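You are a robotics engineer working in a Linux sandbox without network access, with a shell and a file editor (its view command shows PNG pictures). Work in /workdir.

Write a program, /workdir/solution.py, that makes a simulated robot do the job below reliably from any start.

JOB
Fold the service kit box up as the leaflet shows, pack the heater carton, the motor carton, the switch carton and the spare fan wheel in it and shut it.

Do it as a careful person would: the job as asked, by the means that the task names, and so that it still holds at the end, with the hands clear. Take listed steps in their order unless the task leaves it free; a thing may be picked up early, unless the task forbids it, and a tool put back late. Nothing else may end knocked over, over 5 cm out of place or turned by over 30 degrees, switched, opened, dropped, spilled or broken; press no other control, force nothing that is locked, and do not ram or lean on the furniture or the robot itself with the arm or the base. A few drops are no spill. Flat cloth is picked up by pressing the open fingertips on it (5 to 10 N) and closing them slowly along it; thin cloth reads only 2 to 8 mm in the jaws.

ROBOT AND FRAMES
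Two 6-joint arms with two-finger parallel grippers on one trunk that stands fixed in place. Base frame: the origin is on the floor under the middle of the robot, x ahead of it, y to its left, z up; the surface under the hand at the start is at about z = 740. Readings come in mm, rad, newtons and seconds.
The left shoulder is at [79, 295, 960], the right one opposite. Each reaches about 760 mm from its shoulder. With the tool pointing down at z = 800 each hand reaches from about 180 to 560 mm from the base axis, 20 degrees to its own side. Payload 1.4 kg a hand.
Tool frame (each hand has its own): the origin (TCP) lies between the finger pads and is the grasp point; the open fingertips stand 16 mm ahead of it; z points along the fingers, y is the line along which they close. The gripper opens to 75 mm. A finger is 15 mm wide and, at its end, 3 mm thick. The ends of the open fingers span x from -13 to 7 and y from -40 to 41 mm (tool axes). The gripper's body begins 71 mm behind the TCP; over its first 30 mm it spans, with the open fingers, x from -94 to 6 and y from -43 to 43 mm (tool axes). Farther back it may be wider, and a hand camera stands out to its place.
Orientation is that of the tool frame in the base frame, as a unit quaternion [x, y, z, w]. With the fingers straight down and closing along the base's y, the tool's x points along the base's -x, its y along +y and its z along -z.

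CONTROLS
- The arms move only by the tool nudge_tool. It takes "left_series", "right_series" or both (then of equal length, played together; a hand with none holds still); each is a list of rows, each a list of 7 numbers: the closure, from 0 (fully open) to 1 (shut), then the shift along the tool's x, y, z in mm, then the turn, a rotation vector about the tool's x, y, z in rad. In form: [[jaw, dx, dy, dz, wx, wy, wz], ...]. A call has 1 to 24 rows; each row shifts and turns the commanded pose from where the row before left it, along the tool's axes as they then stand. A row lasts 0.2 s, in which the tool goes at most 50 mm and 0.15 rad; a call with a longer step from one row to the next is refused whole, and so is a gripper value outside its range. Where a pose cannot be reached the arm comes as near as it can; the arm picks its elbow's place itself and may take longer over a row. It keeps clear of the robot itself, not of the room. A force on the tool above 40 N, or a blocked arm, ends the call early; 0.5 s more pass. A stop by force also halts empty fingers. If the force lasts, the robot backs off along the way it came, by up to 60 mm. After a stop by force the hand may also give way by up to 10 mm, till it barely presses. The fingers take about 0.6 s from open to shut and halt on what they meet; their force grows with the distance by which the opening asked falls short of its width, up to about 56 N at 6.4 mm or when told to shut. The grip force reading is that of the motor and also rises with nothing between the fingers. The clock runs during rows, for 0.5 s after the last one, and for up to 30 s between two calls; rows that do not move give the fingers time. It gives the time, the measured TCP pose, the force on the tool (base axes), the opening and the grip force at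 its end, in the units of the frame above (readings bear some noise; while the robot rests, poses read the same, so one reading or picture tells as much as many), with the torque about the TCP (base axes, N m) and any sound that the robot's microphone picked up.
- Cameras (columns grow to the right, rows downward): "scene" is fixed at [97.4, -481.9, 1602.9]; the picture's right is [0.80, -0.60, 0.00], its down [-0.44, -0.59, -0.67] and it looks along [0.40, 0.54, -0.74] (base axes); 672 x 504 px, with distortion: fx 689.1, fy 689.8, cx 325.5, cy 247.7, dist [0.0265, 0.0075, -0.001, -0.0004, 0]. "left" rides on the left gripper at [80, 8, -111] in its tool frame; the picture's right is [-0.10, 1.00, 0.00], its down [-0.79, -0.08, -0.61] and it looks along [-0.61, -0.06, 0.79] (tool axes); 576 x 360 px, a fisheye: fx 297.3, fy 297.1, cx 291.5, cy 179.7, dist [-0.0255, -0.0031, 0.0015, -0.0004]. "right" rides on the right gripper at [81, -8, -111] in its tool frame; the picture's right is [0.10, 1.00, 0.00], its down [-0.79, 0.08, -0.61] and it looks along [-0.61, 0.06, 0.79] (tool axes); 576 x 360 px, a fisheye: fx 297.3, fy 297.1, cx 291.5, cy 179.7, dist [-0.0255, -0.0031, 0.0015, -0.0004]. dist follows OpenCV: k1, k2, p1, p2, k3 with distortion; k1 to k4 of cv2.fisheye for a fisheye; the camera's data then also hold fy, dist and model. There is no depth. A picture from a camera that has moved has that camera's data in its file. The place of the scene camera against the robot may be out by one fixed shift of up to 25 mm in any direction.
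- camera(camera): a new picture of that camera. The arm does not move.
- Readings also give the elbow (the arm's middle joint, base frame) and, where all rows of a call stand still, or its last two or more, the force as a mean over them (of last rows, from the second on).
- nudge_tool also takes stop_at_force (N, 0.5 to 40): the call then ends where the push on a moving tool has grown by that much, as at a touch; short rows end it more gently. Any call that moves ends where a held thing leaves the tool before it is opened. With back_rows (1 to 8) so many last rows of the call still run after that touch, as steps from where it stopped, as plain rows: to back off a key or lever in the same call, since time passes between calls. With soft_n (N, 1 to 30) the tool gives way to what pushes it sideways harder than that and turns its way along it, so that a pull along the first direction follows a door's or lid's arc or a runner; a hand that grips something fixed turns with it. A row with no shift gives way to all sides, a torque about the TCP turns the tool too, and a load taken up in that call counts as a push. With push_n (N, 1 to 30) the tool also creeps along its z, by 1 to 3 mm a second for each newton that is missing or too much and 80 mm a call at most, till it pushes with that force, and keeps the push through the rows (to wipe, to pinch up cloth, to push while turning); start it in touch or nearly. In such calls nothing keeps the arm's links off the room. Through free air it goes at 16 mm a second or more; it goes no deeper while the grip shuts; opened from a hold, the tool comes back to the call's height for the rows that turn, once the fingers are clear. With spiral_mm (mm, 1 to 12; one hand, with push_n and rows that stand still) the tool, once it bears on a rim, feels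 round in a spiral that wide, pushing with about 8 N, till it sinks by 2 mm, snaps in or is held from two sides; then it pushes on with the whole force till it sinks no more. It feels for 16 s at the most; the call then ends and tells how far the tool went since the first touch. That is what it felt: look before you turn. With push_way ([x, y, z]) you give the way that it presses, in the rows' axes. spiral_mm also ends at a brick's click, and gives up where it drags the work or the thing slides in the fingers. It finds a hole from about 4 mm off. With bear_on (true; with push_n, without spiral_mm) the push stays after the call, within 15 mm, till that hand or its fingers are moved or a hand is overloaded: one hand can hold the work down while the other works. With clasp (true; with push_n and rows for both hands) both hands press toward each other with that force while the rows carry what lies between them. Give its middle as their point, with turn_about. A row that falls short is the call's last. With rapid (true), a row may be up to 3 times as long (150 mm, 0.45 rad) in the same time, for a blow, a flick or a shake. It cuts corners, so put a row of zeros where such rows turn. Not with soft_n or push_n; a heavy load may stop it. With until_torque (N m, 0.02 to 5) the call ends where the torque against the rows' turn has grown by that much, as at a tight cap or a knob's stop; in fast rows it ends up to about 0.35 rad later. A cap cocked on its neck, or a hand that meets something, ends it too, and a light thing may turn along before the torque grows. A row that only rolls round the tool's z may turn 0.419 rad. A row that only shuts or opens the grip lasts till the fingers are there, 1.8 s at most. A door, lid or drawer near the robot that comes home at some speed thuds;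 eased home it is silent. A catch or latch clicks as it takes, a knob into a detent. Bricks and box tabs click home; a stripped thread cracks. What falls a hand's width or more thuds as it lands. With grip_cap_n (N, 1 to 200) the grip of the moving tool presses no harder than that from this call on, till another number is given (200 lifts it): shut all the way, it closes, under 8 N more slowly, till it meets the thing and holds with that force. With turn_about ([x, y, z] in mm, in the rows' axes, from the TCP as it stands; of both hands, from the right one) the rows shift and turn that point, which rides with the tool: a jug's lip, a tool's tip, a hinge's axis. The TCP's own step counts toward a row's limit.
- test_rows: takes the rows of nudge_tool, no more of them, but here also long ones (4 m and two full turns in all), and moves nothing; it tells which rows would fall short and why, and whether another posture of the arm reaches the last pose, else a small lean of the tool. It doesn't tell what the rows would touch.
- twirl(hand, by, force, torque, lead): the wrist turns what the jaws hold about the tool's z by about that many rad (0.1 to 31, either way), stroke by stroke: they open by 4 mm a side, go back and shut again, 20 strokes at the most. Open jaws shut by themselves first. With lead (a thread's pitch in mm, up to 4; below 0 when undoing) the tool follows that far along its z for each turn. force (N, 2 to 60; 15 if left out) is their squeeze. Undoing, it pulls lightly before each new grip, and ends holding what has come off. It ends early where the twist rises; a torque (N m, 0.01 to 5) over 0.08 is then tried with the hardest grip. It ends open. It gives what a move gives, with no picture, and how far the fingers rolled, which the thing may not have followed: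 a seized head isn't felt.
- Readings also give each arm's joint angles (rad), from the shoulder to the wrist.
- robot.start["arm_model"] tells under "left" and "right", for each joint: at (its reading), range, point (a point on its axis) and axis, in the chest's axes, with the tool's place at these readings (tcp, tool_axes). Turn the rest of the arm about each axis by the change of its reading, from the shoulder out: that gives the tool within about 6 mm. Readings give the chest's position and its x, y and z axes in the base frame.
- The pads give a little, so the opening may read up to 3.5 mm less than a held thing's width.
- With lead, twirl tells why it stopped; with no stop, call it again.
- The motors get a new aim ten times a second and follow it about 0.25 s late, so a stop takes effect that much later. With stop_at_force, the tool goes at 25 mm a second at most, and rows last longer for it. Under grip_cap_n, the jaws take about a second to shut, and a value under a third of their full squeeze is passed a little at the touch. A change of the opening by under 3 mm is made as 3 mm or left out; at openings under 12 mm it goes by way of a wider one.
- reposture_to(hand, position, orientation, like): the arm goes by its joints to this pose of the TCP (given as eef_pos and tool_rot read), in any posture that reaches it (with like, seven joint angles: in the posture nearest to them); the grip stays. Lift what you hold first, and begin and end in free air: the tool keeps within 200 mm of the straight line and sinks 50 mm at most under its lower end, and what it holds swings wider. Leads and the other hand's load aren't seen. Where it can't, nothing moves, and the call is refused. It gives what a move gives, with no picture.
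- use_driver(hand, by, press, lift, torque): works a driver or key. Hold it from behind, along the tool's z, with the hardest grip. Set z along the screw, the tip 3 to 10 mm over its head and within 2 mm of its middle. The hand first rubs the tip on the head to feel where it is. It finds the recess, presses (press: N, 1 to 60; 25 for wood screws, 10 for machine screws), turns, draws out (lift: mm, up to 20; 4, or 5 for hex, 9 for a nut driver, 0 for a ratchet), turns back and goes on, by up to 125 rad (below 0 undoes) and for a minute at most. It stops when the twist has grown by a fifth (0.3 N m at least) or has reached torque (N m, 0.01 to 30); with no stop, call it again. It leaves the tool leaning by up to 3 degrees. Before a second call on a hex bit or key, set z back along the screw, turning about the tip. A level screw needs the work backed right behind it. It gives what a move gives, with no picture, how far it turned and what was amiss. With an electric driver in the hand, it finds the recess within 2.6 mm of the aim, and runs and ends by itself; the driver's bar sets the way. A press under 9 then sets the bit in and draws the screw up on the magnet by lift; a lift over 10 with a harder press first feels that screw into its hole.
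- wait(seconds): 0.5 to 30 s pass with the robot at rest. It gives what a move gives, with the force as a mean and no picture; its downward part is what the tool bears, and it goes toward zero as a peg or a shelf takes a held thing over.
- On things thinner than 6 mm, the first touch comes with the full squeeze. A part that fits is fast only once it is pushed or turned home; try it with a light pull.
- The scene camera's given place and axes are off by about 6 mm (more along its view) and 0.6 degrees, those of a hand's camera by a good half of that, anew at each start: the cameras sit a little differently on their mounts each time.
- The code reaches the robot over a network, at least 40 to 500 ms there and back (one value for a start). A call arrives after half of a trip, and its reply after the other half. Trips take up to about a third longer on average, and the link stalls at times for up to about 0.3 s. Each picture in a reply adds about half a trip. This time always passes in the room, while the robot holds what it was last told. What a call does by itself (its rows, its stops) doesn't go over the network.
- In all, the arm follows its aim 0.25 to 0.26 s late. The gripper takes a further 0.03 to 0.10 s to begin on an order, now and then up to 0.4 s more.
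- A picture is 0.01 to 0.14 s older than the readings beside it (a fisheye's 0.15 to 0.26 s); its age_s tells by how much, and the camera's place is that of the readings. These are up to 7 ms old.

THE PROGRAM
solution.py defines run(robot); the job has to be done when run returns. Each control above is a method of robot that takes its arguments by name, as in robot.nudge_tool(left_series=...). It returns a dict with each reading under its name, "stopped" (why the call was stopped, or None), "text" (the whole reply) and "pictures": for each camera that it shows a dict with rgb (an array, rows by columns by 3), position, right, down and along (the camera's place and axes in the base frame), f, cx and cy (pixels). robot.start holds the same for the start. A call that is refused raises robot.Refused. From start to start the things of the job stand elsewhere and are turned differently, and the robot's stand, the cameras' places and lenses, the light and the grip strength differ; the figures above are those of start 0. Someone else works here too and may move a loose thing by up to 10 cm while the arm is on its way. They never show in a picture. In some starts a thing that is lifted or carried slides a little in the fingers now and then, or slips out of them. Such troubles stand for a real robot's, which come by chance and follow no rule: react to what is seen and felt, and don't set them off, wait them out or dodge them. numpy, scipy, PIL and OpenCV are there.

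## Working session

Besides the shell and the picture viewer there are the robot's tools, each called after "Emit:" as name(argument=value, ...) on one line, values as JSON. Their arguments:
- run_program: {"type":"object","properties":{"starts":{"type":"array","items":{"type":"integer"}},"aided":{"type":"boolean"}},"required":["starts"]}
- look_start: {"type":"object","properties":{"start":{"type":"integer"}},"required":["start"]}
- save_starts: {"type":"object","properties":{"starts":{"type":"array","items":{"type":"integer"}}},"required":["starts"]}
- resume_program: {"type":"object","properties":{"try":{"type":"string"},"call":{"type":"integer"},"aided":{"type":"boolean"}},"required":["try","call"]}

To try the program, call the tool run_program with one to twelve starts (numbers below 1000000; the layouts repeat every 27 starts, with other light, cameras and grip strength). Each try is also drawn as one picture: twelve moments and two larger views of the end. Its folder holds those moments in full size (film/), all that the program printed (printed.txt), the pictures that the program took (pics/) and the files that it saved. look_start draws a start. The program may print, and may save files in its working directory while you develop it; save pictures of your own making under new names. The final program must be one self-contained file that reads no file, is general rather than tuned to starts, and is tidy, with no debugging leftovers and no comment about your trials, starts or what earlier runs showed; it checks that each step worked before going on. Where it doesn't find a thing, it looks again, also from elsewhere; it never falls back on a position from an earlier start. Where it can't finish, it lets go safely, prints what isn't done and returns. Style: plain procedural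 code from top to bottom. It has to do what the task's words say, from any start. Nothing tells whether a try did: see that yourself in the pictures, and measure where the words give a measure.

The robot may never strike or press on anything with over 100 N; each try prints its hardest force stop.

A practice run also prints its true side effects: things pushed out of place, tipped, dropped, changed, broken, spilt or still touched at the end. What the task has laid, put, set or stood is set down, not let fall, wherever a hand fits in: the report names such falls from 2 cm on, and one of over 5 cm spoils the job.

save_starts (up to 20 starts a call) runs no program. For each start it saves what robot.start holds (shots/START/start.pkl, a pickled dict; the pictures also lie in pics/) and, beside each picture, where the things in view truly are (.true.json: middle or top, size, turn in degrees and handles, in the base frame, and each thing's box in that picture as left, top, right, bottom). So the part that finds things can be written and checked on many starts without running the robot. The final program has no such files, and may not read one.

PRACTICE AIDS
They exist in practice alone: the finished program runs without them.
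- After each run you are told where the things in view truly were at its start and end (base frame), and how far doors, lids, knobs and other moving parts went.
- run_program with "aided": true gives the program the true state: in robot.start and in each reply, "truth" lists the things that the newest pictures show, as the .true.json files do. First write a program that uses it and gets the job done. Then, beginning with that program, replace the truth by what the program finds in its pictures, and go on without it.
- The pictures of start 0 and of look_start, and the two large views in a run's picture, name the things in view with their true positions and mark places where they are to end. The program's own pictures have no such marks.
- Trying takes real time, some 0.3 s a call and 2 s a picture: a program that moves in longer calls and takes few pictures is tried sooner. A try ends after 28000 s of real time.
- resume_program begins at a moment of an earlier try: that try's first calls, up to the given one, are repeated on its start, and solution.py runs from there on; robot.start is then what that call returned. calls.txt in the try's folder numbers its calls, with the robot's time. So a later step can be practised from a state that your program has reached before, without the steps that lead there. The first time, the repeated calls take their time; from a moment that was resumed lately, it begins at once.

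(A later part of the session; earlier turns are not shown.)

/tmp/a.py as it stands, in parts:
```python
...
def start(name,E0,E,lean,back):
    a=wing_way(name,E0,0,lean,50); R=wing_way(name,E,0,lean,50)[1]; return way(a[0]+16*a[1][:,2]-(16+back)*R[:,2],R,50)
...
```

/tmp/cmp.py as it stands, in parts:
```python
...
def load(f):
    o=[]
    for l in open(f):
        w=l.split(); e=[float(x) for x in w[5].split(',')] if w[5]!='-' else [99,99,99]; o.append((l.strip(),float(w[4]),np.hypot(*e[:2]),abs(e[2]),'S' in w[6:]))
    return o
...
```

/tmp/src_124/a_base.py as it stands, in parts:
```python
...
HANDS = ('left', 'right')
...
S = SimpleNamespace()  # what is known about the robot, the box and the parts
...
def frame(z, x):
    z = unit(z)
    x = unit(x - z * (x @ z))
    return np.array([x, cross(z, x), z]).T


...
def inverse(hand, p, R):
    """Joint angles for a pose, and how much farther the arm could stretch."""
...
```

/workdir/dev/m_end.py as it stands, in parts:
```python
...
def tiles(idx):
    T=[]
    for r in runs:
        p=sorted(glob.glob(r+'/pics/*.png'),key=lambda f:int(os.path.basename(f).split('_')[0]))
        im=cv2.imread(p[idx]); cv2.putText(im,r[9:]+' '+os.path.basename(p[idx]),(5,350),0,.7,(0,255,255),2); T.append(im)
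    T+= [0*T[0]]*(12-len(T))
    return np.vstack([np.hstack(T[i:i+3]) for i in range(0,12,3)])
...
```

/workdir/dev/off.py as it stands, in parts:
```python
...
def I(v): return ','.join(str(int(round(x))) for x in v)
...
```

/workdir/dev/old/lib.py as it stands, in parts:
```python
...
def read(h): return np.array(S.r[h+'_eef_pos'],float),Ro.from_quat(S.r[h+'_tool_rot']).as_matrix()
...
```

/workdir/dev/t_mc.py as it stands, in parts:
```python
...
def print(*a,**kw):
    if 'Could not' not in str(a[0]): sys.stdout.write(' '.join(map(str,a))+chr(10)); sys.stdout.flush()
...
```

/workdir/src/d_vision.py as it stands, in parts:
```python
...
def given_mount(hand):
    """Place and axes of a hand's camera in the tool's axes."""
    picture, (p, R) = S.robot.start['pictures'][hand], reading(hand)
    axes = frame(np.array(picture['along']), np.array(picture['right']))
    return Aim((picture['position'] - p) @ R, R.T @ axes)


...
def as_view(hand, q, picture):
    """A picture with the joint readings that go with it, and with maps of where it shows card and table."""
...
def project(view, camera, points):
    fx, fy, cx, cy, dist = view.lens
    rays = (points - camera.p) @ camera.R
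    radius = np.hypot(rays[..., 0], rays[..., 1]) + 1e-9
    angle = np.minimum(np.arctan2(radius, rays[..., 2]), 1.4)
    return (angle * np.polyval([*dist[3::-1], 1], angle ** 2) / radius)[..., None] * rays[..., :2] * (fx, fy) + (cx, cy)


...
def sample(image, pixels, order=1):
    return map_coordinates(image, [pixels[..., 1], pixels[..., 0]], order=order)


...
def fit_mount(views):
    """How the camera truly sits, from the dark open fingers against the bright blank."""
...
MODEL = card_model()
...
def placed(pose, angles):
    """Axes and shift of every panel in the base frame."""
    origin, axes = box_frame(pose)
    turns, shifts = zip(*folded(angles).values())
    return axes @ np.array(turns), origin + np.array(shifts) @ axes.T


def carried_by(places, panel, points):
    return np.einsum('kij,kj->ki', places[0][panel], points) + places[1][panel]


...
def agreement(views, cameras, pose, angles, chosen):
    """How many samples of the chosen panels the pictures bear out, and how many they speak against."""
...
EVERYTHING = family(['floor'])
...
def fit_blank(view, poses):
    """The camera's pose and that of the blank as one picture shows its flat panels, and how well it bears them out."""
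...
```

```bash
cd /workdir; cat > dev/mont.py <<'EOF'
import sys,glob,cv2,numpy as np,os
# mont.py RUN_START lo hi [cols] [scale] [step]
r=sys.argv[1].split('_'); d=glob.glob(f'runs/{int(r[0]):03d}_start{r[1]}')[0]; lo,hi=int(sys.argv[2]),int(sys.argv[3])
cols=int(sys.argv[4]) if sys.argv[4:] else 4; sc=float(sys.argv[5]) if sys.argv[5:] else .7; st=int(sys.argv[6]) if sys.argv[6:] else 1
n=lambda f:int(os.path.basename(f).split('_')[0])
P=[f for f in sorted(glob.glob(d+'/pics/*.png'),key=n) if lo<=n(f)<=hi and 'scene' not in f][::st]
T=[]
for f in P:
    im=cv2.imread(f); cv2.putText(im,os.path.basename(f)[:-4],(5,350),0,.8,(0,255,255),2); T.append(cv2.resize(im,None,fx=sc,fy=sc,interpolation=cv2.INTER_AREA))
T+=[0*T[0]]*(-len(T)%cols)
cv2.imwrite(sys.argv[7] if sys.argv[7:] else 'v/m.png',np.vstack([np.hstack(T[i:i+cols]) for i in range(0,len(T),cols)])); print(len(P))
EOF
python3 dev/mont.py 128_166 1 70 4 .75; cat runs/128_start166/pics/030_left.json; head -c 900 runs/128_start166/calls.txt
```

```text
14
{"position": [382.0, 221.4, 1000.8], "right": [0.3548, 0.9349, 0.0107], "down": [0.6208, -0.2442, 0.7449], "along": [0.699, -0.2576, -0.6671], "f": 297.3, "cx": 291.5, "cy": 179.7, "fy": 297.1, "dist": [-0.0255, -0.0031, 0.0015, -0.0004], "model": "fisheye", "age_s": 0.209}1 1.9 s nudge_tool
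2 3.3 s nudge_tool
3 4.5 s reposture_to
4 6.0 s nudge_tool
5 7.3 s wait
6 7.7 s camera
7 9.7 s nudge_tool
8 11.0 s wait
9 11.4 s camera
10 13.8 s nudge_tool
11 15.2 s nudge_tool
12 16.3 s reposture_to
13 18.3 s nudge_tool
14 19.6 s wait
15 20.0 s camera
16 22.0 s nudge_tool
17 23.3 s wait
18 23.6 s camera
19 26.0 s nudge_tool
20 27.4 s nudge_tool
21 28.4 s reposture_to
22 34.3 s nudge_tool
23 35.6 s wait
24 35.9 s camera
25 38.7 s nudge_tool
26 40.0 s wait
27 40.5 s camera
28 46.1 s nudge_tool
29 47.5 s wait
30 47.8 s camera
31 50.9 s nudge_tool
32 52.3 s wait
33 52.7 s camera
34 56.3 s nudge_tool
35 57.8 s nudge_tool
36 58.8 s reposture_to
37 60.1 s wait
38 60.4 s camera
39 64.6 s nudge_tool
40 65.8 s wait
41 66.2 s camera
42 69.2 s nudge_tool
43 70.5 s wait
44 70.9 s camera
45 75.4 s nudge_tool
46 76.8 s wait
47 77.1 s camera
48 79.9 s nudge_tool
49 81.3 s wait
50 81
```

View /workdir/v/m.png

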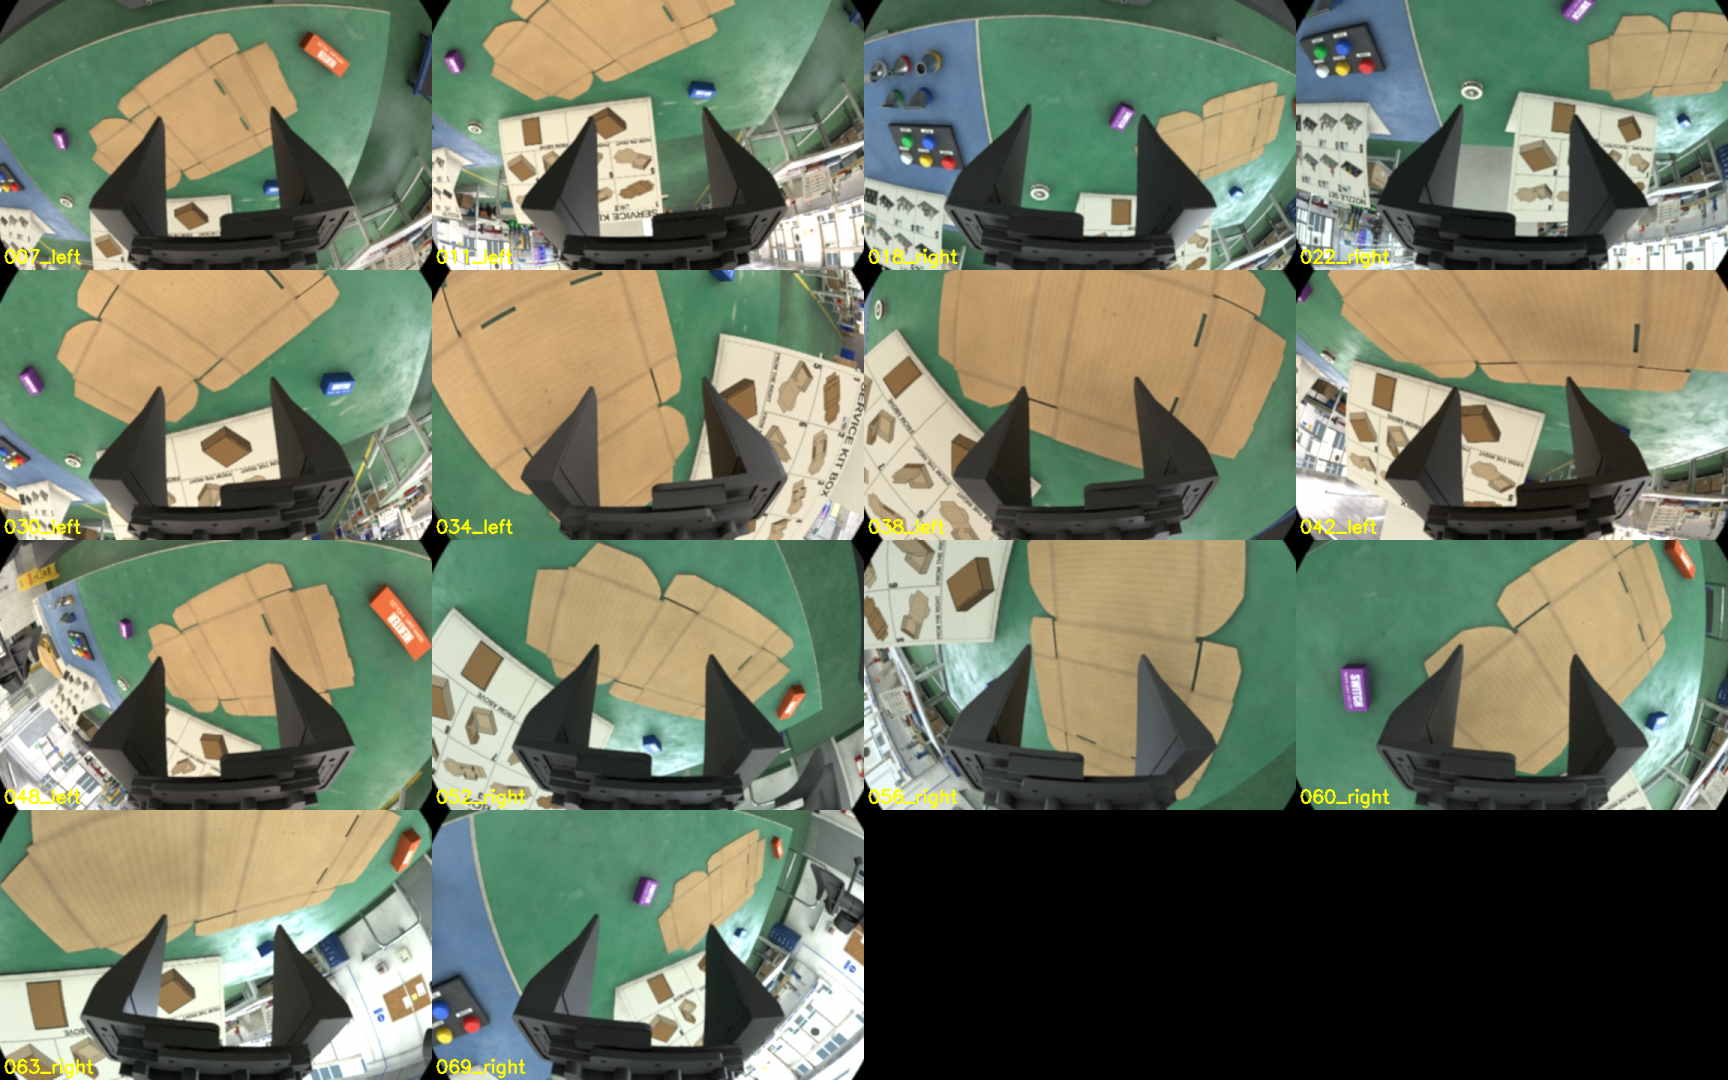

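```bash
cd /workdir; cat >> dev/off.py <<'EOF'
def pic(run,n):
    r=str(run).split('_'); d=glob.glob(f'/workdir/runs/{int(r[0]):03d}_start{r[1]}')[0]
    f=[f for f in glob.glob(d+f'/pics/{n:03d}_*.png') if 'scene' not in f][0]; hand=f.split('_')[-1][:-4]
    j=json.load(open(f[:-3]+'json')); j['rgb']=cv2.imread(f)[...,::-1].copy()
    m=NOMINAL[hand]; A=frame(np.array(j['along']),np.array(j['right'])); R=A@m.R.T; p=j['position']-R@m.p
    v=as_view(hand,inverse(hand,p,R)[0],j); v.n=n; v.rgb=j['rgb']; return v
def pics(run):
    import os
    r=str(run).split('_'); d=glob.glob(f'/workdir/runs/{int(r[0]):03d}_start{r[1]}')[0]
    return sorted({int(os.path.basename(f).split('_')[0]) for f in glob.glob(d+'/pics/*.png')}-{0})
class _R: pass
S.robot=_R(); S.robot.start=S.reply=pickle.load(open('/workdir/shots/0/start.pkl','rb')); NOMINAL={h:given_mount(h) for h in HANDS}; S.mount=dict(NOMINAL)
EOF
cat > /tmp/t5.py <<'EOF'
exec(open('/workdir/dev/off.py').read())
run='128_166'; S.pose=np.array([454,202,-157+90.])
T=[]
for hand,ns in (('left',(30,34,38,42,48)),('right',(52,56,60,63,69))):
    V=[pic(run,n) for n in ns]; S.mount[hand]=fit_mount(V); print(hand,np.round(S.mount[hand].p-NOMINAL[hand].p,1))
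    for v in V:
        m,c,p=fit_blank(v,[S.pose]); f=agreement([v],[c],p,S.angles,EVERYTHING)
        px=project(v,c,carried_by(placed(p,S.angles),MODEL.fill_panel,MODEL.fill)); w,y,l=sample(v.warm,px),sample(v.yellow,px),sample(v.image[...,0],px); k=l>110
        print(v.n,round(m),I(p),I(f),'warm',np.percentile(w[k],[10,50,90]).round(2),'yellow',np.percentile(y[k],[10,50,90]).round(2),'card',sample(v.card,px)[k].mean().round(2))
        T.append(cv2.resize(np.uint8(np.dstack([0*v.card,v.table,v.card])*255),None,fx=.6,fy=.6))
cv2.imwrite('v/m.png',np.vstack([np.hstack(T[:5]),np.hstack(T[5:])]))
EOF
python3 /tmp/t5.py
```

```text
left [4.3 2.  0.2]
30 145 452,194,-66 147,1 warm [0.19 0.2  0.21] yellow [0.33 0.35 0.36] card 1.0
34 106 450,199,-67 109,3 warm [0.2  0.2  0.21] yellow [0.33 0.35 0.36] card 0.99
38 135 453,205,-64 140,4 warm [0.19 0.2  0.21] yellow [0.34 0.35 0.36] card 1.0
42 109 459,191,-68 116,7 warm [0.19 0.2  0.21] yellow [0.33 0.35 0.36] card 1.0
48 205 463,192,-66 207,2 warm [0.19 0.2  0.21] yellow [0.33 0.34 0.36] card 0.99
right [ 1.4 -3.4  1.5]
52 -16 458,205,-68 42,58 warm [0.12 0.13 0.13] yellow [0.29 0.31 0.32] card 0.58
56 -15 457,212,-68 17,32 warm [0.12 0.13 0.13] yellow [0.29 0.31 0.32] card 0.58
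60 -31 459,198,-66 23,54 warm [0.12 0.13 0.13] yellow [0.29 0.31 0.32] card 0.58
63 -11 458,208,-69 28,39 warm [0.12 0.13 0.13] yellow [0.29 0.31 0.32] card 0.59
69 -10 444,195,-67 48,58 warm [0.11 0.13 0.13] yellow [0.29 0.3  0.32] card 0.56
```

View /workdir/v/m.png

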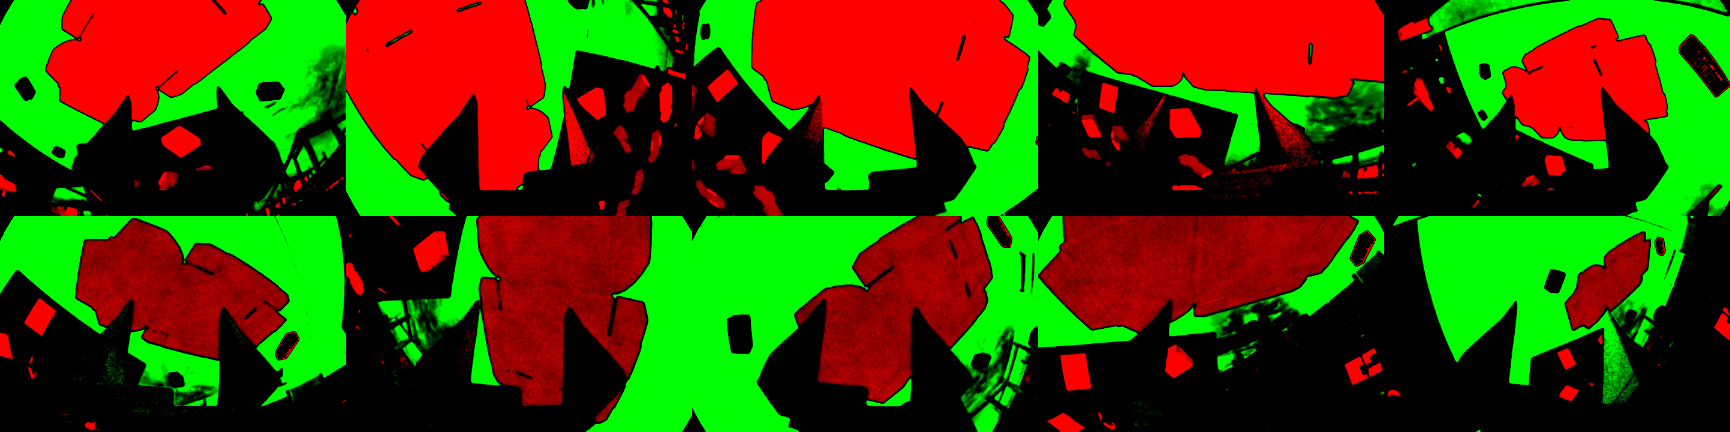

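```bash
cd /workdir; cat > /tmp/t6.py <<'EOF'
exec(open('/workdir/dev/off.py').read())
import os
rows=[]
for d in sorted(glob.glob('runs/12[3468]_*')+glob.glob('runs/11[3469]_*')+glob.glob('runs/117_*')):
    run=os.path.basename(d).replace('start',''); 
    try: N=pics(run)[:4]; V=[pic(run,n) for n in N]
    except Exception as e: continue
    out=[]
    for hand in HANDS:
        W=[v for v in V if v.hand==hand]
        w,y,r=(np.concatenate([a.ravel() for a in x]) for x in zip(*[(v.warm,v.yellow,v.image[...,0]) for v in W]))
        k=(w>.03)&(w<.4)&(y>.2)&(r>70); t=(w<-.25)&(y>0)&(r>25)
        s=pickle.load(open('shots/0/start.pkl','rb')) if 0 else None
        rows.append((np.median(w[k]),np.median(y[k]),np.median(r[k]),k.mean(),np.median(w[t]),np.median(y[t]),np.median(r[t])))
        out.append('%.2f %.2f %3d %.2f | %.2f %.2f %3d'%rows[-1])
    print(run.ljust(8),*out,sep='   ||  ')
R=np.array(rows); print(np.percentile(R,[0,5,50,95,100],axis=0).round(2)); print(np.corrcoef(R.T)[:2].round(2))
EOF
python3 /tmp/t6.py
```

```text
113_1      ||  0.19 0.29 163 0.14 | -0.39 0.21  64   ||  0.20 0.31 154 0.13 | -0.39 0.24  60
113_12     ||  0.25 0.35 152 0.12 | -0.37 0.28  61   ||  0.27 0.38 153 0.15 | -0.38 0.32  59
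113_16     ||  0.32 0.40 155 0.16 | -0.32 0.33  62   ||  0.30 0.39 167 0.15 | -0.32 0.32  75
113_9      ||  0.26 0.35 204 0.12 | -0.35 0.29  80   ||  0.25 0.36 242 0.16 | -0.36 0.28 102
114_3      ||  0.28 0.40 174 0.14 | -0.35 0.34  73   ||  0.27 0.40 170 0.17 | -0.36 0.33  67
114_4      ||  0.25 0.35 175 0.17 | -0.34 0.28  74   ||  0.29 0.39 142 0.11 | -0.35 0.33  67
114_6      ||  0.23 0.38 166 0.12 | -0.38 0.31  66   ||  0.23 0.36 170 0.16 | -0.38 0.28  69
114_9      ||  0.26 0.35 202 0.12 | -0.35 0.29  79   ||  0.25 0.36 242 0.16 | -0.36 0.28 102
116_10     ||  0.27 0.41 163 0.17 | -0.34 0.33  72   ||  0.25 0.38 173 0.14 | -0.42 0.31  72
116_11     ||  0.20 0.39 154 0.15 | -0.39 0.30  62   ||  0.25 0.42 167 0.18 | -0.38 0.36  69
116_4      ||  0.25 0.35 176 0.17 | -0.34 0.28  74   ||  0.29 0.39 143 0.11 | -0.35 0.33  67
116_5      ||  0.24 0.32 203 0.13 | -0.37 0.25  83   ||  0.23 0.32 179 0.16 | -0.38 0.25  72
117_13     ||  0.21 0.33 162 0.17 | -0.38 0.25  67   ||  0.20 0.31 150 0.12 | -0.45 0.25  60
117_15     ||  0.28 0.39 153 0.13 | -0.35 0.32  71   ||  0.28 0.39 143 0.17 | -0.34 0.31  65
117_17     ||  0.28 0.40 239 0.20 | -0.33 0.32 102   ||  0.29 0.41 220 0.10 | -0.34 0.36  98
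117_18     ||  0.28 0.37 167 0.15 | -0.34 0.30  69   ||  0.28 0.35 164 0.10 | -0.37 0.29  71
119_19     ||  0.25 0.37 179 0.12 | -0.39 0.32  71   ||  0.24 0.38 199 0.19 | -0.41 0.32  76
119_20     ||  0.22 0.36 171 0.16 | -0.38 0.29  66   ||  0.22 0.34 170 0.12 | -0.42 0.28  67
119_21     ||  0.28 0.37 130 0.17 | -0.33 0.30  55   ||  0.22 0.34 131 0.12 | -0.40 0.27  61
119_22     ||  0.24 0.36 170 0.11 | -0.37 0.30  68   ||  0.25 0.39 163 0.19 | -0.36 0.32  71
123_50     ||  0.23 0.36 181 0.16 | -0.37 0.28  73   ||  0.30 0.40 168 0.15 | -0.38 0.34  68
124_108    ||  0.21 0.35 151 0.16 | -0.38 0.27  58   ||  0.21 0.32 172 0.12 | -0.42 0.25  69
124_110    ||  0.29 0.40 156 0.13 | -0.36 0.34  61   ||  0.23 0.37 222 0.19 | -0.35 0.28  95
124_115    ||  0.25 0.36 133 0.15 | -0.36 0.28  53   ||  0.27 0.34 168 0.13 | -0.36 0.28  69
124_117    ||  0.25 0.37 174 0.12 | -0.37 0.31  65   ||  0.22 0.35 172 0.15 | -0.39 0.28  66
124_119    ||  0.22 0.31 147 0.15 | -0.38 0.22  63   ||  0.24 0.33 163 0.12 | -0.38 0.25  69
124_123    ||  0.24 0.36 158 0.12 | -0.37 0.29  61   ||  0.26 0.36 191 0.17 | -0.36 0.28  81
124_126    ||  0.22 0.35 148 0.15 | -0.40 0.27  60   ||  0.22 0.35 134 0.10 | -0.43 0.28  56
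124_132    ||  0.27 0.39 201 0.17 | -0.34 0.32  88   ||  0.26 0.39 195 0.12 | -0.37 0.32  80
124_133    ||  0.26 0.38 173 0.14 | -0.36 0.30  71   ||  0.21 0.34 156 0.13 | -0.42 0.27  65
124_134    ||  0.22 0.35 137 0.16 | -0.40 0.28  54   ||  0.22 0.34 135 0.12 | -0.44 0.28  55
126_136    ||  0.25 0.32 127 0.14 | -0.36 0.25  49   ||  0.27 0.35 128 0.13 | -0.35 0.30  47
126_138    ||  0.24 0.35 160 0.12 | -0.38 0.28  59   ||  0.25 0.37 176 0.17 | -0.36 0.29  72
126_141    ||  0.26 0.37 196 0.12 | -0.36 0.31  77   ||  0.27 0.38 204 0.16 | -0.34 0.31  87
126_143    ||  0.21 0.34 215 0.16 | -0.40 0.28  87   ||  0.24 0.36 207 0.09 | -0.40 0.31  85
126_145    ||  0.27 0.36 178 0.16 | -0.34 0.28  74   ||  0.25 0.36 154 0.14 | -0.40 0.29  63
126_147    ||  0.24 0.40 215 0.14 | -0.36 0.33  89   ||  0.27 0.42 175 0.17 | -0.36 0.35  72
126_149    ||  0.29 0.39 173 0.16 | -0.35 0.33  67   ||  0.29 0.39 154 0.15 | -0.37 0.32  60
126_151    ||  0.24 0.33 193 0.14 | -0.37 0.26  76   ||  0.24 0.33 171 0.13 | -0.39 0.26  69
126_152    ||  0.33 0.40 183 0.20 | -0.29 0.32  76   ||  0.30 0.41 136 0.10 | -0.34 0.34  55
126_155    ||  0.16 0.29 155 0.15 | -0.44 0.21  63   ||  0.27 0.35 177 0.13 | -0.37 0.28  73
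126_157    ||  0.23 0.40 201 0.11 | -0.36 0.33  82   ||  0.20 0.37 192 0.18 | -0.41 0.29  81
126_158    ||  0.18 0.32 169 0.16 | -0.41 0.25  66   ||  0.21 0.36 160 0.13 | -0.42 0.29  68
128_162    ||  0.24 0.40 153 0.17 | -0.33 0.32  62   ||  0.22 0.40 197 0.14 | -0.38 0.33  77
128_166    ||  0.20 0.35 205 0.17 | -0.38 0.27  84   ||  0.13 0.31 188 0.09 | -0.48 0.24  75
128_167    ||  0.25 0.35 163 0.13 | -0.36 0.28  68   ||  0.22 0.34 160 0.16 | -0.40 0.27  61
128_170    ||  0.20 0.35 184 0.16 | -0.41 0.28  72   ||  0.22 0.32 195 0.08 | -0.41 0.26  80
128_171    ||  0.26 0.38 157 0.12 | -0.36 0.31  62   ||  0.27 0.36 154 0.16 | -0.34 0.29  65
128_174    ||  0.23 0.31 181 0.12 | -0.39 0.25  71   ||  0.24 0.32 193 0.14 | -0.38 0.25  83
128_175    ||  0.28 0.39 177 0.19 | -0.33 0.31  75   ||  0.29 0.38 181 0.13 | -0.36 0.32  75
128_178    ||  0.21 0.34 172 0.14 | -0.39 0.26  68   ||  0.24 0.36 168 0.14 | -0.38 0.29  69
128_181    ||  0.24 0.36 133 0.12 | -0.39 0.30  52   ||  0.24 0.34 175 0.18 | -0.41 0.27  69
128_183    ||  0.22 0.41 164 0.18 | -0.37 0.33  65   ||  0.24 0.40 140 0.13 | -0.41 0.34  55
128_184    ||  0.20 0.40 185 0.11 | -0.39 0.34  68   ||  0.22 0.41 209 0.19 | -0.38 0.34  89
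128_186    ||  0.26 0.38 185 0.16 | -0.35 0.31  70   ||  0.25 0.38 176 0.12 | -0.39 0.31  70
[[ 1.3000e-01  2.9000e-01  1.2723e+02  8.0000e-02 -4.8000e-01  2.1000e-01
   4.7310e+01]
 [ 2.0000e-01  3.1000e-01  1.3409e+02  1.0000e-01 -4.2000e-01  2.5000e-01
   5.5210e+01]
 [ 2.5000e-01  3.6000e-01  1.7087e+02  1.4000e-01 -3.7000e-01  2.9000e-01
   6.9670e+01]
 [ 2.9000e-01  4.1000e-01  2.1569e+02  1.9000e-01 -3.3000e-01  3.4000e-01
   8.9610e+01]
 [ 3.3000e-01  4.2000e-01  2.4246e+02  2.0000e-01 -2.9000e-01  3.6000e-01
   1.0239e+02]]
[[ 1.    0.61 -0.03  0.11  0.8   0.62  0.07]
 [ 0.61  1.    0.09  0.21  0.52  0.97  0.15]]
```

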